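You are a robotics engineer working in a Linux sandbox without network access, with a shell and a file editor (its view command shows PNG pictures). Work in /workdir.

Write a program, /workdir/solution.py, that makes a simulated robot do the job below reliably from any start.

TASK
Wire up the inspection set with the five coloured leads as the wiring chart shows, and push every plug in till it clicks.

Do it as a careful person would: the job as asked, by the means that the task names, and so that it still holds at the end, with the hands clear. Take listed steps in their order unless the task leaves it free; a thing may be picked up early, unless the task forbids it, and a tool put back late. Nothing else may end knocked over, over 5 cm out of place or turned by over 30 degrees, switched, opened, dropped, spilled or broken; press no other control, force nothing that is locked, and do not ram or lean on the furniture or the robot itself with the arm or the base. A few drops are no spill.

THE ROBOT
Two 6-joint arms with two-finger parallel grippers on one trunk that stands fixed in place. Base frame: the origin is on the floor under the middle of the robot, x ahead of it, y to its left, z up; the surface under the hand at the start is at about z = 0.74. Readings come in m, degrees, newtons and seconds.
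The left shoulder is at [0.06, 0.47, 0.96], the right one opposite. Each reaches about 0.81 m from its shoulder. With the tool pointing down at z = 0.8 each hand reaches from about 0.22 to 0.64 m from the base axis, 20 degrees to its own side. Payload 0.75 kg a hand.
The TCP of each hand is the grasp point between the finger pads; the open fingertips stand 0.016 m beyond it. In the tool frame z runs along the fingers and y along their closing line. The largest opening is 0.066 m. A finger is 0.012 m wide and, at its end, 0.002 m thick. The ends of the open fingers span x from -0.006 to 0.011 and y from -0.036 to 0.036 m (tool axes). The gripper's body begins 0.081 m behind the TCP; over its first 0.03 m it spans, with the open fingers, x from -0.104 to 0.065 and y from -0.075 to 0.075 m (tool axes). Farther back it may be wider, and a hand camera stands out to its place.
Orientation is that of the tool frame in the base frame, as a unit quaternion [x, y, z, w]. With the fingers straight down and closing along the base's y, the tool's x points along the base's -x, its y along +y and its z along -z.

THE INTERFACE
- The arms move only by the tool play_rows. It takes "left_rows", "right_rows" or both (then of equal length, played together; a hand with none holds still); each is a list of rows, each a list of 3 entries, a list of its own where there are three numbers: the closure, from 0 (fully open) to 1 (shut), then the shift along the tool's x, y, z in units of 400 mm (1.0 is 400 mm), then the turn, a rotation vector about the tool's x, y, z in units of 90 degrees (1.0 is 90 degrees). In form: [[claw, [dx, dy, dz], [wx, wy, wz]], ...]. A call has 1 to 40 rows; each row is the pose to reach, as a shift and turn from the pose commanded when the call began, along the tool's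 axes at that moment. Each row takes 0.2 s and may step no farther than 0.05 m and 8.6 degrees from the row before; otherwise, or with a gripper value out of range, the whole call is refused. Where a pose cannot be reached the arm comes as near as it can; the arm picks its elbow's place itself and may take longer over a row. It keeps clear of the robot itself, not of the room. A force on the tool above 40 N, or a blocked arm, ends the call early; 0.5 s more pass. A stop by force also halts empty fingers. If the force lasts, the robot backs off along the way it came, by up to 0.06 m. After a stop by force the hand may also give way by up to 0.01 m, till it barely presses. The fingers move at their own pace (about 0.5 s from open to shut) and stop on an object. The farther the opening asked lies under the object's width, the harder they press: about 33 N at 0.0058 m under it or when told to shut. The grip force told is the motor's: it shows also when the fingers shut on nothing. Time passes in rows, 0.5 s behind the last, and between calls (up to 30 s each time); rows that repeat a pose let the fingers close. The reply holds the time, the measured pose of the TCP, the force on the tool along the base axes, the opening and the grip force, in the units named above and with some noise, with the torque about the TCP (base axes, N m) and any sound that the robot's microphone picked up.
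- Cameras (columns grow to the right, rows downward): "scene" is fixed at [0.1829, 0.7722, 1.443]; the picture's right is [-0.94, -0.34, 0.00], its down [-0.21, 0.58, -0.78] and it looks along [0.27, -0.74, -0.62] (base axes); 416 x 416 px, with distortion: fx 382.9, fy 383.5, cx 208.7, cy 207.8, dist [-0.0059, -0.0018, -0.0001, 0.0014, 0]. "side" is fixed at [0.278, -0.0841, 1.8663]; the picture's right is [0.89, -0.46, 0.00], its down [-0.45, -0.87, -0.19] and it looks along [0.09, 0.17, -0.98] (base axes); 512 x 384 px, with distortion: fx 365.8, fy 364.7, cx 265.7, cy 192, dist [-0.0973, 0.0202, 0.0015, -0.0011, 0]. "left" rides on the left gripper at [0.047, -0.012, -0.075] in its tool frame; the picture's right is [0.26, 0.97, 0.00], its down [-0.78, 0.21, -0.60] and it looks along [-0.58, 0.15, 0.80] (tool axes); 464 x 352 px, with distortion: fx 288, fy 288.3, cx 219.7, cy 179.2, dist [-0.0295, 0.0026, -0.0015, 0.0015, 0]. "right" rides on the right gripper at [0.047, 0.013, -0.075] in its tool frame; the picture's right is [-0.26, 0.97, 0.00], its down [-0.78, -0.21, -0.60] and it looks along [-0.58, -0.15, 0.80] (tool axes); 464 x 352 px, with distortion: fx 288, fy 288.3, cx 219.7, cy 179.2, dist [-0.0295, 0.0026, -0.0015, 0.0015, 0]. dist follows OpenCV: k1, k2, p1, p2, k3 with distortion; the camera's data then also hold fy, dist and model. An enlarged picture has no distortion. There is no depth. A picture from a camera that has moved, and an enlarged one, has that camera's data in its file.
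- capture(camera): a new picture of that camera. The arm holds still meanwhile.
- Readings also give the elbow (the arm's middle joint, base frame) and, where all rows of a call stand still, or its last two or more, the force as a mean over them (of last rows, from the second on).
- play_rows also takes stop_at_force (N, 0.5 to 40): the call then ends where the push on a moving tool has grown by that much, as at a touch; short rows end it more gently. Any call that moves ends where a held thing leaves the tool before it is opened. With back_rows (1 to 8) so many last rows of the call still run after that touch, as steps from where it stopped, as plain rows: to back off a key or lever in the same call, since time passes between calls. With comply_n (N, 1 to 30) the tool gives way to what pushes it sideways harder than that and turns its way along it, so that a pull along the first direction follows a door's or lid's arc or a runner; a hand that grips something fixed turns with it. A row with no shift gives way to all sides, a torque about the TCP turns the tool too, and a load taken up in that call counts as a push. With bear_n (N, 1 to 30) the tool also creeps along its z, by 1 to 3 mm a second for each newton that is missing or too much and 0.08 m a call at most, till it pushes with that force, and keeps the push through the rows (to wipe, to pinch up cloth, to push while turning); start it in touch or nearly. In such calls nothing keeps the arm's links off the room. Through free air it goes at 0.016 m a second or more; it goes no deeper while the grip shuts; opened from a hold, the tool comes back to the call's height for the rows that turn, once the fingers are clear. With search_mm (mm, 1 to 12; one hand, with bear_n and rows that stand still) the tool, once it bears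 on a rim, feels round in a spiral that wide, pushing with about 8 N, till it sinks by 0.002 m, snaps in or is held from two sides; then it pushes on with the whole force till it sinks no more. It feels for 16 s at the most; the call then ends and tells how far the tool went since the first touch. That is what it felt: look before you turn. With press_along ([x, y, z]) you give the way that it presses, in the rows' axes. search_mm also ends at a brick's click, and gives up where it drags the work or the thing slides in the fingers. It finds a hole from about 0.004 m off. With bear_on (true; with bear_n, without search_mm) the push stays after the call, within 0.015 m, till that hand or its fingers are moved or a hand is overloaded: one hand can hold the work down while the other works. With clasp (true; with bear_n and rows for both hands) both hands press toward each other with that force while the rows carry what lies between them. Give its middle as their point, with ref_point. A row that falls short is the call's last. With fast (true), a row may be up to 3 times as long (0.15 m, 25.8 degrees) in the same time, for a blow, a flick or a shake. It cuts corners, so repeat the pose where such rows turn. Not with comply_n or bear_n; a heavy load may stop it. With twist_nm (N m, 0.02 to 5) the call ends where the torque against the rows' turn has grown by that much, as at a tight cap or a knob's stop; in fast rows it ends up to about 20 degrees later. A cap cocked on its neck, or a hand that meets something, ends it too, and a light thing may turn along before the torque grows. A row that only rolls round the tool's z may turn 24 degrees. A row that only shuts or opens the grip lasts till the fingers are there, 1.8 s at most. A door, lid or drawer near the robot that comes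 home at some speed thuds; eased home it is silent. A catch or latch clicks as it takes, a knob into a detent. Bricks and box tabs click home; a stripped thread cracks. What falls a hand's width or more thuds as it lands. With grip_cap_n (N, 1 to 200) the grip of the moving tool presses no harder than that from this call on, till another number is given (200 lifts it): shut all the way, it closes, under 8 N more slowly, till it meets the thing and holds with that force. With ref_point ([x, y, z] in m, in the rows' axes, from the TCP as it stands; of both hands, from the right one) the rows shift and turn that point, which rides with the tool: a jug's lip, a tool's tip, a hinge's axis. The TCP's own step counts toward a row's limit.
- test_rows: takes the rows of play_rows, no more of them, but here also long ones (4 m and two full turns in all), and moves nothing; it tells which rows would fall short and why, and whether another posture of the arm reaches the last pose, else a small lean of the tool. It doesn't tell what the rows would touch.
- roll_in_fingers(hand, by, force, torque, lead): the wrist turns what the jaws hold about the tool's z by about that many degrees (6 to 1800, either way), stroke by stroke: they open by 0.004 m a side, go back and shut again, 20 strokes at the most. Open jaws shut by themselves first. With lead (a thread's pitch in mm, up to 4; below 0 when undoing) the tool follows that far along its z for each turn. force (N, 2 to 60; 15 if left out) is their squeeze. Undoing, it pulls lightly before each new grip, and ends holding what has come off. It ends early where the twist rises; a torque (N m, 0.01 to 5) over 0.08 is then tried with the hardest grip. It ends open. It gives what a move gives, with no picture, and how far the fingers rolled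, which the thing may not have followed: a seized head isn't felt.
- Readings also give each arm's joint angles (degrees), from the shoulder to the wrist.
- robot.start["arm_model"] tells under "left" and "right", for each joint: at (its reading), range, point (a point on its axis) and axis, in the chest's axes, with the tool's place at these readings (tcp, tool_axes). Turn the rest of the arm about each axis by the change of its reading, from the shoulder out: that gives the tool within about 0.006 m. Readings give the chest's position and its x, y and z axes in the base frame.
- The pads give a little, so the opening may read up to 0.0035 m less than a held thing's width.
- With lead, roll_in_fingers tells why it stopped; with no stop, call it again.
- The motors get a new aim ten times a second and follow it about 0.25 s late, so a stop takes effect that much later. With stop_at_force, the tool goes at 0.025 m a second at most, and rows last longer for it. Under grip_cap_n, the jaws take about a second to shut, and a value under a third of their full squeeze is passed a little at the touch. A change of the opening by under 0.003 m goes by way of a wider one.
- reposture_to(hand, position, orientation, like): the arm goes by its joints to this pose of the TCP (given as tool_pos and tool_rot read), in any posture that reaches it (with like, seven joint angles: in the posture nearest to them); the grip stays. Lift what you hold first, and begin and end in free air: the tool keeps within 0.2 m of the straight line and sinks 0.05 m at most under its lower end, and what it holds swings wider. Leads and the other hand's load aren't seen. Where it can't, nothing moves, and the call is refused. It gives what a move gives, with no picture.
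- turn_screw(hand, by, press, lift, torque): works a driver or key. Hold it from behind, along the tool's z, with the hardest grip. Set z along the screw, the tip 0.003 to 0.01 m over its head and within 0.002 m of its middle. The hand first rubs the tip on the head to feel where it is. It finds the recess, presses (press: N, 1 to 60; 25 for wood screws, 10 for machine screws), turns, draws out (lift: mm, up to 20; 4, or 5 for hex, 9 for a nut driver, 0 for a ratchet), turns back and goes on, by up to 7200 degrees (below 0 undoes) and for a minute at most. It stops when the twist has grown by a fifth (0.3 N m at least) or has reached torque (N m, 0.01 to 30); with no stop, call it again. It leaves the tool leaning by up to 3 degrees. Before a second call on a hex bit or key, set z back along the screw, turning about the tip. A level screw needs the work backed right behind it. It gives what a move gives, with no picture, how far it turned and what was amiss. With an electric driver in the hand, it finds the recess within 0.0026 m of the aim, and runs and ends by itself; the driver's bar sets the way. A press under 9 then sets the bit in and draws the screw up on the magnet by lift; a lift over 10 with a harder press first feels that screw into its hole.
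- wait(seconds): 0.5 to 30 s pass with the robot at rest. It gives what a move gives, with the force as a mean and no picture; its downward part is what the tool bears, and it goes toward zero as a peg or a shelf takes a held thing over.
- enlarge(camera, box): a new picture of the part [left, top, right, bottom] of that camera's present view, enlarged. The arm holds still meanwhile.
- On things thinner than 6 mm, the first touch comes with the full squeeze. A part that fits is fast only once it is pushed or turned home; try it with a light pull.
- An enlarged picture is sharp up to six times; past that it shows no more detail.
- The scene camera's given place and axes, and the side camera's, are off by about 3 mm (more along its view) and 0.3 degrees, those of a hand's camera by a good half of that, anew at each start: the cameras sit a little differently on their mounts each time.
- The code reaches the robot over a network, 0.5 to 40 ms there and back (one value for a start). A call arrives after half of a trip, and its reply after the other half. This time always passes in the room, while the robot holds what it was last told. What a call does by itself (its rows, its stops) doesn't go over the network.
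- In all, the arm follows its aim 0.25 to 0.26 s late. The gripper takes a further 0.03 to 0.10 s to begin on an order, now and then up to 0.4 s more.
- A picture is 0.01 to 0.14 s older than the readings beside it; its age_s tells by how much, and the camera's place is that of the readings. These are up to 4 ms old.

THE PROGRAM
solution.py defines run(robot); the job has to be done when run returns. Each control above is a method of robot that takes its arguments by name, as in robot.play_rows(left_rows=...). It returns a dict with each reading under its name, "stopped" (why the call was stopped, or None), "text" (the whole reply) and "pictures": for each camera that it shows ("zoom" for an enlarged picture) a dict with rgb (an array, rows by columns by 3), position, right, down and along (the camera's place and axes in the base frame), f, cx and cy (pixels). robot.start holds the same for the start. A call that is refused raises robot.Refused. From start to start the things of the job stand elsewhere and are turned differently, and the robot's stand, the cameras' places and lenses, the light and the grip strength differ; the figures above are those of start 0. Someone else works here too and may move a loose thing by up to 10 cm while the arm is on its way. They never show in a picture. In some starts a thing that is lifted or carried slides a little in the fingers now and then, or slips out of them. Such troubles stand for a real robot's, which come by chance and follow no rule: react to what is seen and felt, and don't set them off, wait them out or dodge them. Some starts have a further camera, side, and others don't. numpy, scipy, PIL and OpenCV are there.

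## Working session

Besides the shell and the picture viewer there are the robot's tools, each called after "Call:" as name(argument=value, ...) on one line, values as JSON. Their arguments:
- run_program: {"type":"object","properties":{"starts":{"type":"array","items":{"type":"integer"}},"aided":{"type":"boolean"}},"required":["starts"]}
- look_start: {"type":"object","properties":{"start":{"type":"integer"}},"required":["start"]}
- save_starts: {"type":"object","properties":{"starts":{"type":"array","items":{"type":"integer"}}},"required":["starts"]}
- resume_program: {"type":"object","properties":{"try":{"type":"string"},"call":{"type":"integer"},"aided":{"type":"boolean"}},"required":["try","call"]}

Start 0 reads:
time: 0.0
left_tool_pos: [0.3593, 0.2144, 1.0493]
left_tool_rot: [0.0, 1.0, 0.003, -0.005]
left_force: [0.0, 0.3, -0.4]
left_ft_torque: [0.02, 0.01, 0.01]
left_width: 0.0661
left_gripper_force: 0.1
left_joint angles: [40.4, 7.0, 0.0, 83.2, 0.2, 90.4, 40.3]
left_elbow: [0.1334, 0.4099, 1.2496]
right_tool_pos: [0.2827, -0.0653, 1.0463]
right_tool_rot: [-0.001, 1.0, -0.005, -0.003]
right_force: [-0.3, -0.3, 0.2]
right_ft_torque: [-0.01, -0.02, 0.0]
right_width: 0.0663
right_gripper_force: 0.1
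right_joint angles: [61.2, 21.6, 0.0, 62.8, 0.0, 96.3, 61.0]
right_elbow: [0.139, -0.3242, 1.2195]
chest position: [-0.0, 0.0, 0.9599]
chest axes: [[1.0, 0.0, 0.0], [0.0, 1.0, 0.0], [0.0, 0.0, 1.0]]
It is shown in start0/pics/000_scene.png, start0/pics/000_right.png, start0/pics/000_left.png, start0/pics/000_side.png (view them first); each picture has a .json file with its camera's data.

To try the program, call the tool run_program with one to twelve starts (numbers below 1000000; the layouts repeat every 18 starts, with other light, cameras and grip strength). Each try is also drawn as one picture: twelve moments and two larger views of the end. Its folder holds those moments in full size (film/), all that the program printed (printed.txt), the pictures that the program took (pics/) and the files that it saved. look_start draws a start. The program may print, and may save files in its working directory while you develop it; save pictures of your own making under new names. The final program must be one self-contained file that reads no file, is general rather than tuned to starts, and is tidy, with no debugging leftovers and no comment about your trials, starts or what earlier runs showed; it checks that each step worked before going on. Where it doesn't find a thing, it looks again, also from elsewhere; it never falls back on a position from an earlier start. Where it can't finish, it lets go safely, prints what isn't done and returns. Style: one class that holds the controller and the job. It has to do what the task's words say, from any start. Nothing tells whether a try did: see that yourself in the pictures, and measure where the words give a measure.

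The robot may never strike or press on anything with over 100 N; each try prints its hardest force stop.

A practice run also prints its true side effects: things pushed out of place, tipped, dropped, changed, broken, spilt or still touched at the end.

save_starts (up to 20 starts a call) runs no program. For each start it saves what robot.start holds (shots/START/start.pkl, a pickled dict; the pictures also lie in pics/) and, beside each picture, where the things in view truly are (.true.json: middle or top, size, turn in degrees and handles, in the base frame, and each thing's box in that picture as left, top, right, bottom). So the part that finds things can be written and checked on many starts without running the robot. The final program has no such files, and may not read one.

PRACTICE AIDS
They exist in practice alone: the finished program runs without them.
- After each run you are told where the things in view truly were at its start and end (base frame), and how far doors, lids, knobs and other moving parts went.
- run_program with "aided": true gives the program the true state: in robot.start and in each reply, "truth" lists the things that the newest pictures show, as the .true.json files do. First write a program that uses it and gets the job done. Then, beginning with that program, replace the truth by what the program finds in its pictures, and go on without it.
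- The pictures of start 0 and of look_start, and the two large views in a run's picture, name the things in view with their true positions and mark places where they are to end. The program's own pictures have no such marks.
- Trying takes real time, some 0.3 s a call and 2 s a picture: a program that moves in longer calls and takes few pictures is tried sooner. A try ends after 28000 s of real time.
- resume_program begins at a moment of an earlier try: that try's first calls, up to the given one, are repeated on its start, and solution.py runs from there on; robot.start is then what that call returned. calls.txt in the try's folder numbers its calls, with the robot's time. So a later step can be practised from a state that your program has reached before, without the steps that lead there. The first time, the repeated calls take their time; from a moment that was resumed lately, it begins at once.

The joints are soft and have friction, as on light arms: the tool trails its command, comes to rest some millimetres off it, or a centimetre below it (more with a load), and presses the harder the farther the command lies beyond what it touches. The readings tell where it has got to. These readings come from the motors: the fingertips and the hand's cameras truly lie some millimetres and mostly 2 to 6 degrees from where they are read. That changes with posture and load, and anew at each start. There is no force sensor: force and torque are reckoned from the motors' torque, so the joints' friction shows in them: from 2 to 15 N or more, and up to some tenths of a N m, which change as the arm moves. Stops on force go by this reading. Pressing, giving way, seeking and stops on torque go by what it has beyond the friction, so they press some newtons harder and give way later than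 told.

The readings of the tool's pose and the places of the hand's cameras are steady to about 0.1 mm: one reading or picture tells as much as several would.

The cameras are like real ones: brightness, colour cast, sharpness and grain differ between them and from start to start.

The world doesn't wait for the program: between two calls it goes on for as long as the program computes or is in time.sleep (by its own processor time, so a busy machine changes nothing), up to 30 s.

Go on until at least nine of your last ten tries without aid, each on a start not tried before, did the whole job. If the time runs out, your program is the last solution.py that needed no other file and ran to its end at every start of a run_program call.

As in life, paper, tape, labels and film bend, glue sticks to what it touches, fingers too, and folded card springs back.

```bash
cd /workdir; ls -laR . | head -50; cat start0/pics/*.json; nproc; free -g; python3 -c "import cv2,scipy,numpy; print(cv2.__version__, scipy.__version__, numpy.__version__)"; pip list 2>/dev/null
```

```text
.:
total 16
drwxr-xr-x  4 agent agent 4096 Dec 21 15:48 .
drwxr-xr-x 22 root  root  4096 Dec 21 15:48 ..
drwxr-xr-x  2 agent agent 4096 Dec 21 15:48 pics
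drwxr-xr-x  3 agent agent 4096 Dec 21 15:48 start0

./pics:
total 8
drwxr-xr-x 2 agent agent 4096 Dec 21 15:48 .
drwxr-xr-x 4 agent agent 4096 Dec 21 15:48 ..

./start0:
total 12
drwxr-xr-x 3 agent agent 4096 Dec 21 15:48 .
drwxr-xr-x 4 agent agent 4096 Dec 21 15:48 ..
drwxr-xr-x 2 agent agent 4096 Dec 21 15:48 pics

./start0/pics:
total 972
drwxr-xr-x 2 agent agent   4096 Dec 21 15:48 .
drwxr-xr-x 3 agent agent   4096 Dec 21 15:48 ..
-rw-r--r-- 1 agent agent    274 Jan  1  1970 000_left.json
-rw-r--r-- 1 agent agent 203642 Jan  1  1970 000_left.png
-rw-r--r-- 1 agent agent    279 Jan  1  1970 000_right.json
-rw-r--r-- 1 agent agent 230457 Jan  1  1970 000_right.png
-rw-r--r-- 1 agent agent    276 Jan  1  1970 000_scene.json
-rw-r--r-- 1 agent agent 252583 Jan  1  1970 000_scene.png
-rw-r--r-- 1 agent agent    277 Jan  1  1970 000_side.json
-rw-r--r-- 1 agent agent 277144 Jan  1  1970 000_side.png
{"position": [0.3125, 0.2012, 1.1261], "right": [-0.2548, 0.967, 0.009], "down": [0.7828, 0.2007, 0.589], "along": [0.5677, 0.1571, -0.8081], "f": 288.0, "cx": 219.7, "cy": 179.2, "fy": 288.3, "dist": [-0.0295, 0.0026, -0.0015, 0.0015, 0], "model": "radial", "age_s": 0.042}{"position": [0.2359, -0.0517, 1.1219], "right": [0.2551, 0.9668, -0.0107], "down": [0.7796, -0.199, 0.5938], "along": [0.5719, -0.1599, -0.8046], "f": 288.0, "cx": 219.7, "cy": 179.2, "fy": 288.3, "dist": [-0.0295, 0.0026, -0.0015, 0.0015, 0], "model": "radial", "age_s": 0.031}{"position": [0.1829, 0.7722, 1.443], "right": [-0.9411, -0.3381, 0.0], "down": [-0.2099, 0.5845, -0.7838], "along": [0.265, -0.7376, -0.621], "f": 382.9, "cx": 208.7, "cy": 207.8, "fy": 383.5, "dist": [-0.0059, -0.0018, -0.0001, 0.0014, 0], "model": "radial", "age_s": 0.055}{"position": [0.278, -0.0841, 1.8663], "right": [0.8899, -0.4562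, 0.0], "down": [-0.4477, -0.8733, -0.1923], "along": [0.0877, 0.1711, -0.9813], "f": 365.8, "cx": 265.7, "cy": 192.0, "fy": 364.7, "dist": [-0.0973, 0.0202, 0.0015, -0.0011, 0], "model": "radial", "age_s": 0.071}2
               total        used        free      shared  buff/cache   available
Mem:               3           0           3           0           0           3
Swap:              0           0           0
4.12.0 1.16.1 2.3.5
```

View /workdir/start0/pics/000_scene.png

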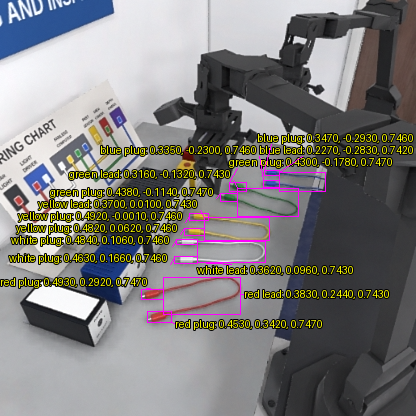

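View /workdir/start0/pics/000_side.png

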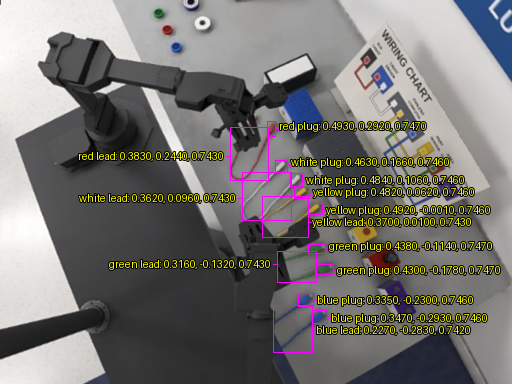

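View /workdir/start0/pics/000_left.png

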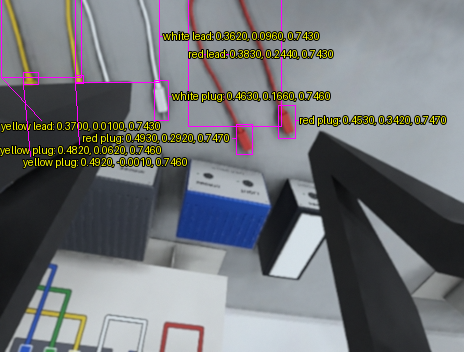

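View /workdir/start0/pics/000_right.png

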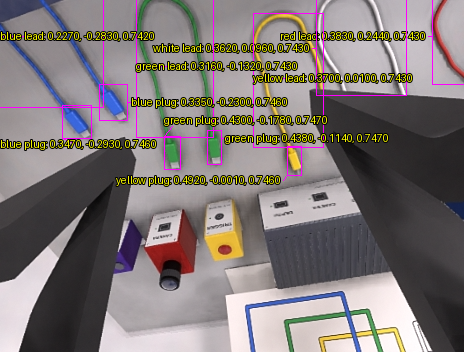

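Call:
save_starts(starts=[0,1,2,3,4,5,6,7,8,9,10,11,12,13,14,15,16,17])

```text
shots/0: start.pkl, pics/000_scene.true.json, pics/000_right.true.json, pics/000_left.true.json, pics/000_side.true.json
shots/1: start.pkl, pics/000_scene.true.json, pics/000_right.true.json, pics/000_left.true.json, pics/000_side.true.json
shots/2: start.pkl, pics/000_scene.true.json, pics/000_right.true.json, pics/000_left.true.json, pics/000_side.true.json
shots/3: start.pkl, pics/000_scene.true.json, pics/000_right.true.json, pics/000_left.true.json, pics/000_side.true.json
shots/4: start.pkl, pics/000_scene.true.json, pics/000_right.true.json, pics/000_left.true.json, pics/000_side.true.json
shots/5: start.pkl, pics/000_scene.true.json, pics/000_right.true.json, pics/000_left.true.json, pics/000_side.true.json
shots/6: start.pkl, pics/000_scene.true.json, pics/000_right.true.json, pics/000_left.true.json, pics/000_side.true.json
shots/7: start.pkl, pics/000_scene.true.json, pics/000_right.true.json, pics/000_left.true.json, pics/000_side.true.json
shots/8: start.pkl, pics/000_scene.true.json, pics/000_right.true.json, pics/000_left.true.json, pics/000_side.true.json
shots/9: start.pkl, pics/000_scene.true.json, pics/000_right.true.json, pics/000_left.true.json, pics/000_side.true.json
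shots/10: start.pkl, pics/000_scene.true.json, pics/000_right.true.json, pics/000_left.true.json, pics/000_side.true.json
shots/11: start.pkl, pics/000_scene.true.json, pics/000_right.true.json, pics/000_left.true.json, pics/000_side.true.json
shots/12: start.pkl, pics/000_scene.true.json, pics/000_right.true.json, pics/000_left.true.json, pics/000_side.true.json
shots/13: start.pkl, pics/000_scene.true.json, pics/000_right.true.json, pics/000_left.true.json, pics/000_side.true.json
shots/14: start.pkl, pics/000_scene.true.json, pics/000_right.true.json, pics/000_left.true.json, pics/000_side.true.json
shots/15: start.pkl, pics/000_scene.true.json, pics/000_right.true.json, pics/000_left.true.json, pics/000_side.true.json
shots/16: start.pkl, pics/000_scene.true.json, pics/000_right.true.json, pics/000_left.true.json, pics/000_side.true.json
shots/17: start.pkl, pics/000_scene.true.json, pics/000_right.true.json, pics/000_left.true.json, pics/000_side.true.json
```

Call:
look_start(start=1)

```text
time: 0.0
left_tool_pos: [0.3834, 0.1674, 0.9899]
left_tool_rot: [0.0, 1.0, 0.004, -0.004]
left_force: [-0.8, 0.0, 1.0]
left_ft_torque: [0.01, 0.02, 0.02]
left_width: 0.0659
left_gripper_force: 0.0
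left_joint angles: [43.1, 17.7, 0.0, 79.7, 0.0, 83.4, 43.0]
left_elbow: [0.169, 0.3684, 1.2296]
right_tool_pos: [0.3375, -0.1056, 0.9897]
right_tool_rot: [-0.001, 1.0, -0.005, -0.004]
right_force: [-0.5, -0.3, 0.2]
right_ft_torque: [0.02, -0.01, 0.01]
right_width: 0.066
right_gripper_force: 0.1
right_joint angles: [52.7, 20.8, 0.0, 75.0, 0.1, 84.9, 52.5]
right_elbow: [0.1563, -0.3387, 1.2192]
chest position: [-0.0, -0.0001, 0.9599]
chest axes: [[1.0, 0.0, 0.0], [0.0, 1.0, 0.0], [0.0, 0.0, 1.0]]
pictures: runs/002_start1/pics/000_scene.png, runs/002_start1/pics/000_right.png, runs/002_start1/pics/000_left.png, runs/002_start1/pics/000_side.png
```

```bash
cd /workdir; ls shots/0 shots/0/pics; cat shots/0/pics/000_side.true.json; echo; python3 -c "
import pickle
d=pickle.load(open('shots/0/start.pkl','rb'))
for k,v in d.items():
    if k=='pictures':
        for c,p in v.items(): print(c,{a:(b if a!='rgb' else b.shape) for a,b in p.items()})
    else: print(k,repr(v))
"
```

```text
shots/0:
pics
start.pkl

shots/0/pics:
000_left.json
000_left.png
000_left.true.json
000_right.json
000_right.png
000_right.true.json
000_scene.json
000_scene.png
000_scene.true.json
000_side.json
000_side.png
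000_side.true.json
{"time_s": 0.0, "things": [{"name": "red lead", "centre": [0.383, 0.244, 0.743], "corners": [[0.435, 0.327, 0.747], [0.311, 0.214, 0.742], [0.339, 0.184, 0.742], [0.475, 0.277, 0.747]], "top_z": 0.747, "box": [230, 127, 268, 180]}, {"name": "red plug", "centre": [0.453, 0.342, 0.747], "size": [0.014, 0.014, 0.052], "yaw": -51.0, "tilt": 90, "foot_top_z": [0.74, 0.754]}, {"name": "red plug", "centre": [0.493, 0.292, 0.747], "size": [0.014, 0.014, 0.052], "yaw": -51.0, "tilt": 90, "foot_top_z": [0.74, 0.754], "box": [267, 121, 275, 136]}, {"name": "white lead", "centre": [0.362, 0.096, 0.743], "corners": [[0.439, 0.157, 0.746], [0.288, 0.091, 0.742], [0.298, 0.052, 0.742], [0.46, 0.097, 0.746]], "top_z": 0.747, "box": [242, 172, 291, 220]}, {"name": "white plug", "centre": [0.463, 0.166, 0.746], "size": [0.013, 0.013, 0.056], "yaw": -71.0, "tilt": 90, "foot_top_z": [0.74, 0.753], "box": [275, 160, 287, 172]}, {"name": "white plug", "centre": [0.484, 0.106, 0.746], "size": [0.013, 0.013, 0.056], "yaw": -71.0, "tilt": 90, "foot_top_z": [0.74, 0.753], "box": [290, 173, 302, 186]}, {"name": "yellow lead", "centre": [0.37, 0.01, 0.743], "corners": [[0.456, 0.057, 0.746], [0.298, 0.022, 0.742], [0.301, -0.023, 0.742], [0.467, -0.006, 0.746]], "top_z": 0.747, "box": [262, 196, 308, 237]}, {"name": "yellow plug", "centre": [0.482, 0.062, 0.746], "size": [0.013, 0.013, 0.056], "yaw": -80.0, "tilt": 90, "foot_top_z": [0.74, 0.753], "box": [294, 187, 309, 198]}, {"name": "yellow plug", "centre": [0.492, -0.001, 0.746], "size": [0.013, 0.013, 0.056], "yaw": -80.0, "tilt": 90, "foot_top_z": [0.74, 0.753], "box": [308, 203, 322, 214]}, {"name": "green lead", "centre": [0.316, -0.132, 0.743], "corners": [[0.248, -0.104, 0.742], [0.24, -0.144, 0.742], [0.404, -0.175, 0.747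], [0.412, -0.111, 0.747]], "top_z": 0.748, "box": [277, 251, 316, 282]}, {"name": "green plug", "centre": [0.438, -0.114, 0.747], "size": [0.016, 0.015, 0.055], "yaw": -97.0, "tilt": 90, "foot_top_z": [0.74, 0.755], "box": [308, 244, 325, 253]}, {"name": "green plug", "centre": [0.43, -0.178, 0.747], "size": [0.016, 0.015, 0.055], "yaw": -97.0, "tilt": 90, "foot_top_z": [0.74, 0.755], "box": [315, 264, 333, 274]}, {"name": "blue lead", "centre": [0.227, -0.283, 0.742], "corners": [[0.312, -0.235, 0.746], [0.155, -0.272, 0.739], [0.159, -0.316, 0.739], [0.324, -0.298, 0.746]], "top_z": 0.746, "box": [273, 305, 312, 352]}, {"name": "blue plug", "centre": [0.335, -0.23, 0.746], "size": [0.017, 0.012, 0.051], "yaw": -80.0, "tilt": 90, "foot_top_z": [0.74, 0.752], "box": [298, 293, 313, 306]}, {"name": "blue plug", "centre": [0.347, -0.293, 0.746], "size": [0.017, 0.012, 0.051], "yaw": -79.0, "tilt": 90, "foot_top_z": [0.74, 0.752], "box": [312, 310, 327, 323]}]}
stopped None
text 'time: 0.0\nleft_tool_pos: [0.3593, 0.2144, 1.0493]\nleft_tool_rot: [0.0, 1.0, 0.003, -0.005]\nleft_force: [0.0, 0.3, -0.4]\nleft_ft_torque: [0.02, 0.01, 0.01]\nleft_width: 0.0661\nleft_gripper_force: 0.1\nleft_joint angles: [40.4, 7.0, 0.0, 83.2, 0.2, 90.4, 40.3]\nleft_elbow: [0.1334, 0.4099, 1.2496]\nright_tool_pos: [0.2827, -0.0653, 1.0463]\nright_tool_rot: [-0.001, 1.0, -0.005, -0.003]\nright_force: [-0.3, -0.3, 0.2]\nright_ft_torque: [-0.01, -0.02, 0.0]\nright_width: 0.0663\nright_gripper_force: 0.1\nright_joint angles: [61.2, 21.6, 0.0, 62.8, 0.0, 96.3, 61.0]\nright_elbow: [0.139, -0.3242, 1.2195]\nchest position: [-0.0, 0.0, 0.9599]\nchest axes: [[1.0, 0.0, 0.0], [0.0, 1.0, 0.0], [0.0, 0.0, 1.0]]'
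time 0.0
left_tool_pos [0.3593, 0.2144, 1.0493]
left_tool_rot [0.0, 1.0, 0.003, -0.005]
left_force [0.0, 0.3, -0.4]
left_ft_torque [0.02, 0.01, 0.01]
left_width 0.0661
left_gripper_force 0.1
left_joint angles [40.4, 7.0, 0.0, 83.2, 0.2, 90.4, 40.3]
left_elbow [0.1334, 0.4099, 1.2496]
right_tool_pos [0.2827, -0.0653, 1.0463]
right_tool_rot [-0.001, 1.0, -0.005, -0.003]
right_force [-0.3, -0.3, 0.2]
right_ft_torque [-0.01, -0.02, 0.0]
right_width 0.0663
right_gripper_force 0.1
right_joint angles [61.2, 21.6, 0.0, 62.8, 0.0, 96.3, 61.0]
right_elbow [0.139, -0.3242, 1.2195]
chest position [-0.0, 0.0, 0.9599]
chest axes [[1.0, 0.0, 0.0], [0.0, 1.0, 0.0], [0.0, 0.0, 1.0]]
scene {'position': array([0.1829, 0.7722, 1.443 ]), 'right': array([-0.9411, -0.3381,  0.    ]), 'down': array([-0.2099,  0.5845, -0.7838]), 'along': array([ 0.265 , -0.7376, -0.621 ]), 'f': 382.9, 'cx': 208.7, 'cy': 207.8, 'fy': 383.5, 'dist': array([-0.0059, -0.0018, -0.0001,  0.0014,  0.    ]), 'model': 'radial', 'age_s': 0.055, 'rgb': (416, 416, 3)}
right {'position': array([ 0.2359, -0.0517,  1.1219]), 'right': array([ 0.2551,  0.9668, -0.0107]), 'down': array([ 0.7796, -0.199 ,  0.5938]), 'along': array([ 0.5719, -0.1599, -0.8046]), 'f': 288.0, 'cx': 219.7, 'cy': 179.2, 'fy': 288.3, 'dist': array([-0.0295,  0.0026, -0.0015,  0.0015,  0.    ]), 'model': 'radial', 'age_s': 0.031, 'rgb': (352, 464, 3)}
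left {'position': array([0.3125, 0.2012, 1.1261]), 'right': array([-0.2548,  0.967 ,  0.009 ]), 'down': array([0.7828, 0.2007, 0.589 ]), 'along': array([ 0.5677,  0.1571, -0.8081]), 'f': 288.0, 'cx': 219.7, 'cy': 179.2, 'fy': 288.3, 'dist': array([-0.0295,  0.0026, -0.0015,  0.0015,  0.    ]), 'model': 'radial', 'age_s': 0.042, 'rgb': (352, 464, 3)}
side {'position': array([ 0.278 , -0.0841,  1.8663]), 'right': array([ 0.8899, -0.4562,  0.    ]), 'down': array([-0.4477, -0.8733, -0.1923]), 'along': array([ 0.0877,  0.1711, -0.9813]), 'f': 365.8, 'cx': 265.7, 'cy': 192.0, 'fy': 364.7, 'dist': array([-0.0973,  0.0202,  0.0015, -0.0011,  0.    ]), 'model': 'radial', 'age_s': 0.071, 'rgb': (384, 512, 3)}
arm_model {'left': {'at': [40.38, 7.04, 0.0, 83.22, 0.23, 90.41, 40.31], 'range': [[-175.0, 175.0], [-104.0, 70.0], [0.0, 0.0], [2.0, 178.0], [-175.0, 175.0], [-105.0, 126.0], [-175.0, 175.0]], 'point': [[0.06, 0.47, -0.048], [0.06, 0.47, 0.0], [0.06, 0.47, 0.0], [0.133, 0.4079, 0.2904], [0.2854, 0.2783, 0.2895], [0.3616, 0.2135, 0.289], [0.3603, 0.214, 0.1843]], 'axis': [[0.0, 0.0, -1.0], [0.6478, 0.7618, 0.0], [0.0, 0.0, 0.0], [0.6478, 0.7618, 0.0], [-0.7618, 0.6478, 0.0047], [0.6478, 0.7618, -0.0041], [0.0117, -0.0046, 0.9999]], 'slides': [False, False, False, False, False, False, False], 'tcp': [0.3593, 0.2144, 0.0893], 'tool_axes': [[-0.9999, 0.0003, 0.0109], [0.0004, 1.0, 0.0046], [-0.0109, 0.0046, -0.9999]]}, 'right': {'at': [61.19, 21.63, 0.0, 62.8, 0.03, 96.31, 61.05], 'range': [[-175.0, 175.0], [-104.0, 70.0], [0.0, 0.0], [2.0, 178.0], [-175.0, 175.0], [-105.0, 126.0], [-175.0, 175.0]], 'point': [[0.06, -0.47, -0.0481], [0.06, -0.47, 0.0], [0.06, -0.47, 0.0], [0.14, -0.3246, 0.2569], [0.2359, -0.1502, 0.2763], [0.2839, -0.063, 0.286], [0.2832, -0.0641, 0.1813]], 'axis':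 [[0.0, 0.0, 1.0], [-0.8762, 0.4819, 0.0], [0.0, 0.0, 0.0], [-0.8762, 0.4819, 0.0], [0.4797, 0.8721, 0.097], [-0.8762, 0.4819, 0.0005], [-0.0067, -0.0112, -0.9999]], 'slides': [False, False, False, False, False, False, False], 'tcp': [0.2826, -0.0652, 0.0863], 'tool_axes': [[-1.0, -0.0017, 0.0059], [-0.0017, 0.9999, -0.0112], [-0.0059, -0.0112, -0.9999]]}}
```

```bash
cd /workdir; mkdir -p tmp; cat > tmp/mont.py <<'E'
import sys,cv2,numpy as np,os
def mont(files,cols,scale,out):
    ims=[cv2.imread(f) if os.path.exists(f) else None for f in files]
    h=max(i.shape[0] for i in ims if i is not None); w=max(i.shape[1] for i in ims if i is not None)
    rows=(len(ims)+cols-1)//cols
    M=np.zeros((rows*h,cols*w,3),np.uint8)
    for k,i in enumerate(ims):
        if i is None: continue
        M[k//cols*h:k//cols*h+i.shape[0],k%cols*w:k%cols*w+i.shape[1]]=i
    if scale!=1: M=cv2.resize(M,None,fx=scale,fy=scale,interpolation=cv2.INTER_CUBIC if scale>1 else cv2.INTER_AREA)
    cv2.imwrite(out,M)
if __name__=='__main__':
    mont(sys.argv[4:],int(sys.argv[2]),float(sys.argv[3]),sys.argv[1])
E
python3 tmp/mont.py tmp/a.png 4 1 shots/{0,1,2,3,4,5,6,7,8,9,10,11}/pics/000_scene.png
python3 tmp/mont.py tmp/b.png 3 1 shots/{0,1,2,3,4,5,6,7,8}/pics/000_side.png
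python3 - <<'E'
import json,glob,pickle
for s in range(18):
    d=pickle.load(open(f'shots/{s}/start.pkl','rb'))
    t={}
    for f in glob.glob(f'shots/{s}/pics/*.true.json'):
        for th in json.load(open(f))['things']:
            t[(th['name'],tuple(th['centre']))]=th
    print(s,list(d['pictures']),d['pictures']['scene']['position'],d['left_tool_pos'],d['right_tool_pos'], d['chest position'])
    print('   ','; '.join(f"{k[0][:3]} {k[1][:3]} {v['yaw']} {v['size'] if s<3 else ''}" for k,v in t.items() if 'plug' in k[0]))
    print('   ',set(k[0] for k in t if 'plug' not in k[0] and 'lead' not in k[0]))
E
```

```text
0 ['scene', 'right', 'left', 'side'] [0.1829 0.7722 1.443 ] [0.3593, 0.2144, 1.0493] [0.2827, -0.0653, 1.0463] [-0.0, 0.0, 0.9599]
    red (0.453, 0.342, 0.747) -51.0 [0.014, 0.014, 0.052]; red (0.493, 0.292, 0.747) -51.0 [0.014, 0.014, 0.052]; whi (0.463, 0.166, 0.746) -71.0 [0.013, 0.013, 0.056]; whi (0.484, 0.106, 0.746) -71.0 [0.013, 0.013, 0.056]; yel (0.482, 0.062, 0.746) -80.0 [0.013, 0.013, 0.056]; yel (0.492, -0.001, 0.746) -80.0 [0.013, 0.013, 0.056]; gre (0.438, -0.114, 0.747) -97.0 [0.016, 0.015, 0.055]; gre (0.43, -0.178, 0.747) -97.0 [0.016, 0.015, 0.055]; blu (0.335, -0.23, 0.746) -80.0 [0.017, 0.012, 0.051]; blu (0.347, -0.293, 0.746) -79.0 [0.017, 0.012, 0.051]
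    set()
1 ['scene', 'right', 'left', 'side'] [ 0.1488 -0.8544  1.2535] [0.3834, 0.1674, 0.9899] [0.3375, -0.1056, 0.9897] [-0.0, -0.0001, 0.9599]
    red (0.452, 0.356, 0.747) -109.0 [0.014, 0.014, 0.052]; red (0.431, 0.295, 0.747) -109.0 [0.014, 0.014, 0.052]; whi (0.424, 0.19, 0.746) -78.0 [0.013, 0.013, 0.056]; whi (0.437, 0.127, 0.746) -78.0 [0.013, 0.013, 0.056]; yel (0.446, 0.068, 0.746) -76.0 [0.013, 0.013, 0.056]; yel (0.461, 0.005, 0.746) -76.0 [0.013, 0.013, 0.056]; gre (0.376, -0.066, 0.747) -65.0 [0.016, 0.015, 0.055]; gre (0.404, -0.124, 0.747) -65.0 [0.016, 0.015, 0.055]; blu (0.414, -0.296, 0.746) -89.0 [0.017, 0.012, 0.051]; blu (0.415, -0.36, 0.746) -89.0 [0.017, 0.012, 0.051]
    set()
2 ['scene', 'right', 'left', 'side'] [-0.1292  1.0403  1.6658] [0.325, 0.3623, 1.05] [0.354, 0.0023, 0.9874] [0.0, -0.0, 0.96]
    red (0.493, 0.545, 0.747) -92.0 [0.014, 0.014, 0.052]; red (0.491, 0.481, 0.747) -92.0 [0.014, 0.014, 0.052]; whi (0.514, 0.368, 0.746) -75.0 [0.013, 0.013, 0.056]; whi (0.531, 0.306, 0.746) -75.0 [0.013, 0.013, 0.056]; yel (0.473, 0.116, 0.746) -104.0 [0.013, 0.013, 0.056]; yel (0.458, 0.054, 0.746) -104.0 [0.013, 0.013, 0.056]; gre (0.463, -0.022, 0.747) -97.0 [0.016, 0.015, 0.055]; gre (0.455, -0.085, 0.747) -97.0 [0.016, 0.015, 0.055]; blu (0.467, -0.137, 0.746) -101.0 [0.017, 0.012, 0.051]; blu (0.455, -0.2, 0.746) -101.0 [0.017, 0.012, 0.051]
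    set()
3 ['scene', 'right', 'left', 'side'] [ 0.2254 -0.7682  1.5138] [0.3218, 0.1486, 1.0189] [0.3306, -0.127, 1.024] [0.0001, 0.0001, 0.9599]
    red (0.321, 0.34, 0.747) -54.0 ; red (0.359, 0.288, 0.747) -54.0 ; whi (0.51, 0.304, 0.746) -108.0 ; whi (0.49, 0.243, 0.746) -108.0 ; yel (0.45, 0.019, 0.746) -68.0 ; yel (0.474, -0.04, 0.746) -68.0 ; gre (0.417, -0.112, 0.747) -65.0 ; gre (0.445, -0.17, 0.747) -65.0 ; blu (0.507, -0.336, 0.746) -126.0 ; blu (0.47, -0.388, 0.746) -126.0 
    set()
4 ['scene', 'right', 'left', 'side'] [0.0676 0.846  1.85  ] [0.3485, 0.232, 1.085] [0.3421, -0.0894, 0.9887] [0.0001, 0.0001, 0.96]
    red (0.499, 0.344, 0.747) -111.0 ; red (0.476, 0.284, 0.747) -111.0 ; whi (0.49, 0.185, 0.746) -122.0 ; whi (0.456, 0.13, 0.746) -122.0 ; yel (0.453, 0.002, 0.746) -112.0 ; yel (0.429, -0.058, 0.746) -112.0 ; gre (0.436, -0.102, 0.747) -81.0 ; gre (0.446, -0.165, 0.747) -80.0 ; blu (0.341, -0.21, 0.746) -89.0 ; blu (0.333, -0.273, 0.746) -97.0 
    set()
5 ['scene', 'right', 'left', 'side'] [ 0.1115 -0.7409  1.4314] [0.3678, 0.1998, 1.0133] [0.2813, -0.071, 1.0543] [0.0, 0.0001, 0.96]
    red (0.377, 0.377, 0.747) -124.0 ; red (0.341, 0.324, 0.747) -124.0 ; whi (0.499, 0.284, 0.746) -72.0 ; whi (0.518, 0.223, 0.746) -72.0 ; yel (0.48, 0.046, 0.746) -77.0 ; yel (0.494, -0.017, 0.746) -77.0 ; gre (0.486, -0.088, 0.747) -93.0 ; gre (0.483, -0.152, 0.747) -93.0 ; blu (0.446, -0.307, 0.746) -128.0 ; blu (0.407, -0.357, 0.746) -128.0 
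    set()
6 ['scene', 'right', 'left', 'side'] [ 0.2682 -0.8304  1.5495] [0.3462, 0.0729, 1.0205] [0.2908, -0.2022, 1.1176] [-0.0001, -0.0, 0.9601]
    red (0.447, 0.21, 0.747) -59.0 ; red (0.48, 0.155, 0.747) -59.0 ; whi (0.421, 0.08, 0.746) -77.0 ; whi (0.435, 0.018, 0.746) -77.0 ; yel (0.474, -0.099, 0.746) -117.0 ; yel (0.446, -0.157, 0.746) -116.0 ; gre (0.466, -0.27, 0.747) -73.0 ; gre (0.485, -0.331, 0.747) -73.0 ; blu (0.434, -0.411, 0.746) -81.0 ; blu (0.445, -0.475, 0.746) -81.0 
    set()
7 ['scene', 'right', 'left', 'side'] [0.2139 0.7621 1.4636] [0.3111, 0.1708, 1.0918] [0.3265, -0.1354, 1.0135] [0.0, -0.0001, 0.96]
    red (0.438, 0.389, 0.747) -94.0 ; red (0.433, 0.326, 0.747) -94.0 ; whi (0.5, 0.243, 0.746) -97.0 ; whi (0.492, 0.18, 0.746) -97.0 ; yel (0.492, 0.02, 0.746) -92.0 ; yel (0.489, -0.044, 0.746) -92.0 ; gre (0.385, -0.064, 0.747) -96.0 ; gre (0.379, -0.127, 0.747) -96.0 ; blu (0.326, -0.243, 0.746) -52.0 ; blu (0.365, -0.294, 0.746) -52.0 
    set()
8 ['scene', 'right', 'left', 'side'] [ 0.2914 -0.0336  1.8793] [0.3557, 0.2204, 1.0259] [0.28, -0.0755, 1.0492] [-0.0002, -0.0, 0.9601]
    red (0.33, 0.369, 0.747) -93.0 ; red (0.326, 0.305, 0.747) -93.0 ; whi (0.411, 0.215, 0.746) -94.0 ; whi (0.403, 0.169, 0.746) -92.0 ; yel (0.476, 0.108, 0.746) -102.0 ; yel (0.459, 0.046, 0.746) -104.0 ; gre (0.472, -0.039, 0.747) -124.0 ; gre (0.436, -0.092, 0.747) -124.0 ; blu (0.437, -0.217, 0.746) -95.0 ; blu (0.431, -0.281, 0.746) -95.0 
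    set()
9 ['scene', 'right', 'left', 'side'] [0.1416 0.7869 1.4014] [0.3539, 0.2236, 1.0774] [0.3336, -0.1187, 1.0473] [-0.0, -0.0001, 0.9599]
    red (0.429, 0.422, 0.747) -120.0 ; red (0.397, 0.366, 0.747) -120.0 ; whi (0.508, 0.284, 0.746) -89.0 ; whi (0.51, 0.22, 0.746) -89.0 ; yel (0.437, 0.024, 0.746) -76.0 ; yel (0.452, -0.039, 0.746) -76.0 ; gre (0.477, -0.132, 0.747) -102.0 ; gre (0.464, -0.195, 0.747) -102.0 ; blu (0.498, -0.316, 0.746) -113.0 ; blu (0.472, -0.375, 0.746) -113.0 
    set()
10 ['scene', 'right', 'left', 'side'] [0.2064 0.7694 1.4705] [0.3154, 0.1617, 1.0318] [0.3314, -0.1243, 1.0229] [-0.0, 0.0, 0.96]
    red (0.513, 0.316, 0.747) -90.0 ; red (0.514, 0.252, 0.747) -90.0 ; whi (0.411, 0.228, 0.746) -105.0 ; whi (0.395, 0.166, 0.746) -105.0 ; yel (0.497, 0.148, 0.746) -97.0 ; yel (0.49, 0.084, 0.746) -97.0 ; gre (0.402, -0.071, 0.747) -112.0 ; gre (0.378, -0.131, 0.747) -112.0 ; blu (0.486, -0.253, 0.746) -114.0 ; blu (0.46, -0.311, 0.746) -114.0 
    set()
11 ['scene', 'right', 'left', 'side'] [0.1121 0.7908 1.1434] [0.3499, 0.0525, 0.9885] [0.4226, -0.2809, 1.0283] [0.0, 0.0003, 0.96]
    red (0.407, 0.287, 0.747) -86.0 ; red (0.412, 0.223, 0.747) -86.0 ; whi (0.451, 0.15, 0.746) -56.0 ; whi (0.487, 0.097, 0.746) -56.0 ; yel (0.42, -0.047, 0.746) -105.0 ; yel (0.403, -0.109, 0.746) -105.0 ; gre (0.461, -0.209, 0.747) -73.0 ; gre (0.48, -0.27, 0.747) -73.0 ; blu (0.361, -0.332, 0.746) -75.0 ; blu (0.377, -0.394, 0.746) -75.0 
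    {'wiring chart'}
12 ['scene', 'right', 'left', 'side'] [ 0.2367 -0.6145  1.5489] [0.3248, 0.1426, 1.0182] [0.3448, -0.0813, 1.0194] [0.0001, -0.0001, 0.9601]
    red (0.466, 0.444, 0.747) -67.0 ; red (0.491, 0.385, 0.747) -67.0 ; whi (0.432, 0.163, 0.746) -63.0 ; whi (0.459, 0.109, 0.746) -66.0 ; yel (0.429, 0.017, 0.747) -110.0 ; yel (0.406, -0.043, 0.746) -111.0 ; gre (0.46, -0.115, 0.747) -99.0 ; gre (0.45, -0.178, 0.747) -99.0 ; blu (0.48, -0.264, 0.746) -52.0 ; blu (0.52, -0.314, 0.746) -52.0 
    set()
13 ['scene', 'right', 'left', 'side'] [0.1489 0.7755 1.4286] [0.3258, 0.1399, 1.0146] [0.2796, -0.0777, 1.048] [0.0001, 0.0001, 0.9599]
    red (0.409, 0.379, 0.747) -108.0 ; red (0.39, 0.318, 0.747) -108.0 ; whi (0.461, 0.208, 0.746) -67.0 ; whi (0.49, 0.151, 0.746) -64.0 ; yel (0.454, 0.048, 0.747) -122.0 ; yel (0.419, -0.007, 0.746) -123.0 ; gre (0.398, -0.084, 0.747) -92.0 ; gre (0.396, -0.148, 0.748) -93.0 ; blu (0.475, -0.229, 0.746) -125.0 ; blu (0.439, -0.282, 0.746) -126.0 
    set()
14 ['scene', 'right', 'left', 'side'] [0.3291 0.9046 1.4426] [0.331, 0.2561, 1.0494] [0.3513, -0.0424, 0.988] [0.0, -0.0001, 0.96]
    red (0.335, 0.487, 0.747) -54.0 ; red (0.373, 0.435, 0.747) -54.0 ; whi (0.393, 0.324, 0.746) -66.0 ; whi (0.418, 0.266, 0.746) -66.0 ; yel (0.447, 0.121, 0.746) -63.0 ; yel (0.476, 0.064, 0.746) -63.0 ; gre (0.467, -0.041, 0.747) -83.0 ; gre (0.475, -0.105, 0.747) -83.0 ; blu (0.37, -0.176, 0.746) -80.0 ; blu (0.38, -0.239, 0.746) -80.0 
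    set()
15 ['scene', 'right', 'left', 'side'] [0.162  0.7932 1.949 ] [0.378, 0.1792, 0.9896] [0.3404, -0.0968, 0.9891] [-0.0, 0.0002, 0.9601]
    red (0.386, 0.35, 0.747) -95.0 ; red (0.38, 0.287, 0.747) -95.0 ; whi (0.419, 0.181, 0.746) -104.0 ; whi (0.404, 0.119, 0.746) -104.0 ; yel (0.434, 0.069, 0.746) -108.0 ; yel (0.414, 0.008, 0.746) -108.0 ; gre (0.464, -0.098, 0.747) -95.0 ; gre (0.458, -0.162, 0.747) -95.0 ; blu (0.46, -0.25, 0.746) -88.0 ; blu (0.462, -0.314, 0.746) -88.0 
    set()
16 ['scene', 'right', 'left', 'side'] [0.6096 0.642  1.6176] [0.2948, 0.1969, 1.096] [0.3287, -0.1315, 0.9897] [0.0, 0.0001, 0.9599]
    red (0.467, 0.392, 0.747) -118.0 ; red (0.437, 0.336, 0.747) -118.0 ; whi (0.393, 0.184, 0.746) -88.0 ; whi (0.395, 0.12, 0.746) -88.0 ; yel (0.495, 0.143, 0.746) -108.0 ; yel (0.475, 0.082, 0.746) -108.0 ; gre (0.47, 0.008, 0.748) -98.0 ; gre (0.462, -0.056, 0.747) -98.0 ; blu (0.484, -0.21, 0.746) -79.0 ; blu (0.497, -0.273, 0.746) -79.0 
    set()
17 ['scene', 'right', 'left', 'side'] [0.253  0.6905 1.4273] [0.2871, 0.0424, 1.0687] [0.3767, -0.2827, 1.0479] [0.0002, -0.0001, 0.9601]
    red (0.427, 0.268, 0.747) -75.0 ; red (0.444, 0.206, 0.747) -75.0 ; whi (0.467, 0.126, 0.746) -82.0 ; whi (0.475, 0.063, 0.746) -82.0 ; yel (0.432, -0.007, 0.746) -90.0 ; yel (0.432, -0.071, 0.746) -90.0 ; gre (0.511, -0.282, 0.747) -104.0 ; gre (0.495, -0.344, 0.747) -104.0 ; blu (0.407, -0.381, 0.746) -90.0 ; blu (0.407, -0.445, 0.746) -89.0 
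    set()
```

View /workdir/tmp/a.png

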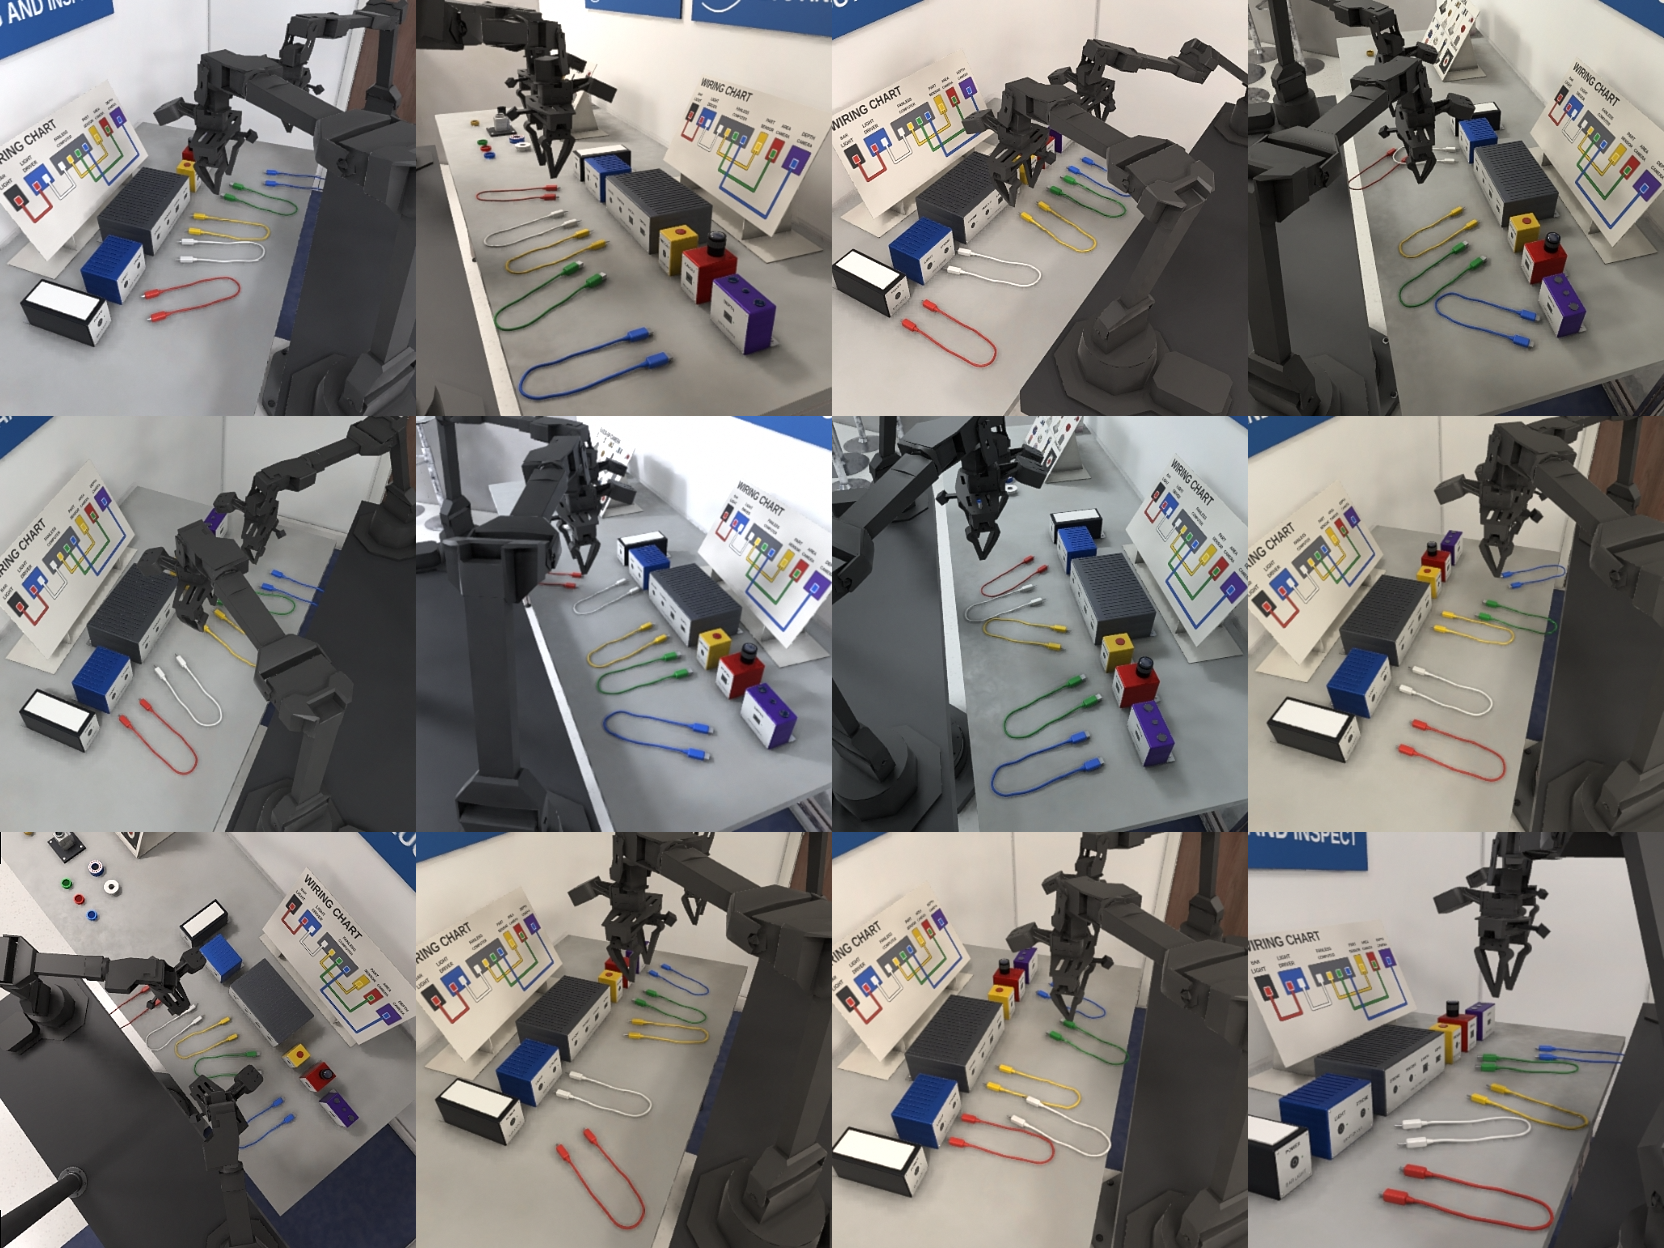

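View /workdir/tmp/b.png

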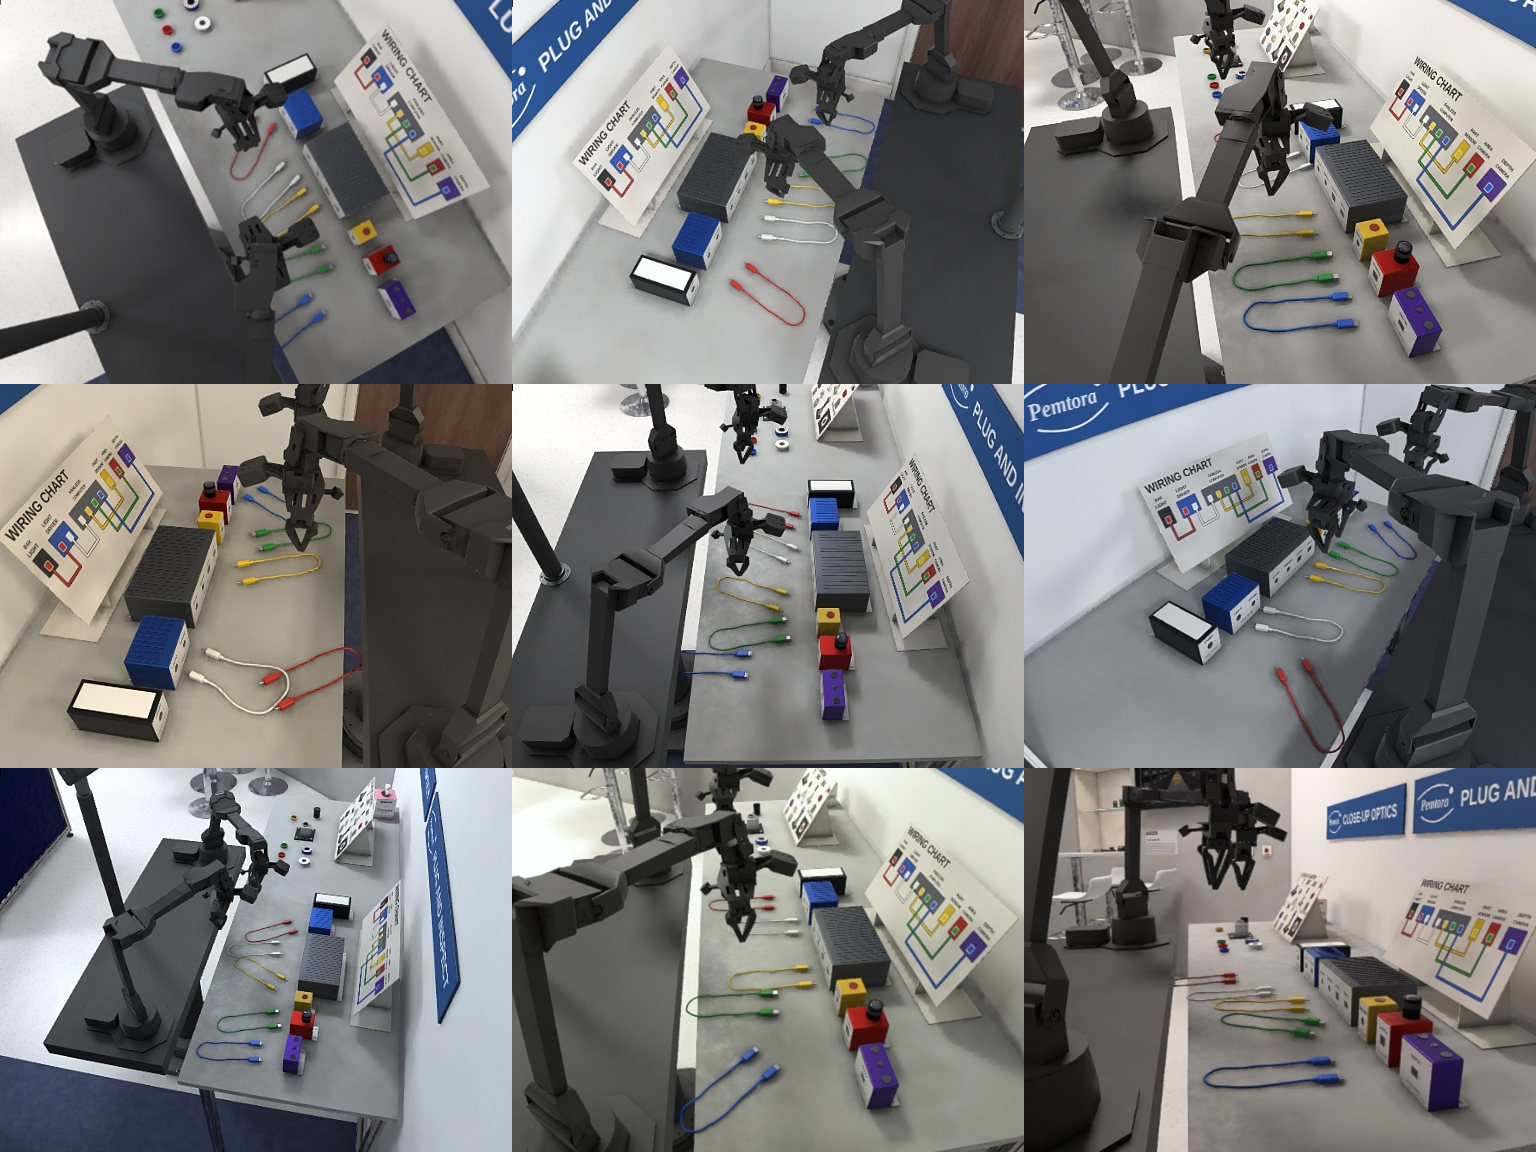

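```bash
cd /workdir; cat shots/11/pics/000_scene.true.json | python3 -c "
import json,sys
for t in json.load(sys.stdin)['things']:
    if 'chart' in t['name']: print(t)"
grep -l chart shots/*/pics/*.true.json
cat > solution.py <<'E'
import numpy as np
from scipy.spatial.transform import Rotation as Rot
def run(robot):
    st=robot.start
    cmd={h:(np.array(st[h+'_tool_pos']),Rot.from_quat(st[h+'_tool_rot'])) for h in('left','right')}
    def move(h,p,R,claw=0):
        p0,R0=cmd[h]
        d=R0.inv().apply(np.array(p)-p0); w=(R0.inv()*R).as_rotvec()
        n=int(max(np.linalg.norm(d)/0.03,np.degrees(np.linalg.norm(w))/6,1))+1
        rows=[[claw,list(d*k/n/0.4),list(w*k/n/(np.pi/2))] for k in range(1,n+1)]
        r=robot.play_rows(**{h+'_rows':rows})
        cmd[h]=(np.array(p),R)
        print('cmd',p,R.as_quat().round(3)); print(r['text']); print(r.keys(), r['pictures'].keys())
        return r
    D=Rot.from_quat([0,1,0,0])
    def zoom(c,b):
        r=robot.enlarge(camera=c,box=b); print(r['text']); z=r['pictures']['zoom']; print({k:(v if k!='rgb' else v.shape) for k,v in z.items()})
    move('right',[0.3,-0.3,1.0],D)
    move('left',[0.40,0.05,0.95],Rot.from_euler('y',-35,degrees=True)*D)
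    robot.capture(camera='left')
    zoom('left',[110,150,340,325])
    move('left',[0.47,0.25,0.83],D)
    robot.capture(camera='left')
    zoom('left',[110,50,340,225])
    move('left',[0.47,0.08,0.83],D)
    robot.capture(camera='left')
    zoom('left',[110,50,340,225])
    move('left',[0.40,0.25,0.9],D)
    move('right',[0.47,-0.04,0.83],D)
    robot.capture(camera='right')
    zoom('right',[110,50,340,225])
    move('right',[0.47,-0.18,0.83],D)
    robot.capture(camera='right')
    zoom('right',[110,50,340,225])
    move('right',[0.38,-0.14,0.80],D)
    robot.capture(camera='right')
    zoom('right',[110,50,340,225])
    move('right',[0.38,-0.14,0.80],D,1)
    robot.capture(camera='right')
E
```

```text
{'name': 'wiring chart', 'centre': [0.82, -0.172, 0.888], 'size': [0.5, 0.145, 0.297], 'yaw': -92.0, 'tilt': 0, 'foot_top_z': [0.74, 1.037], 'box': [-1, 87, 169, 264]}
shots/11/pics/000_left.true.json
shots/11/pics/000_right.true.json
shots/11/pics/000_scene.true.json
shots/11/pics/000_side.true.json
```

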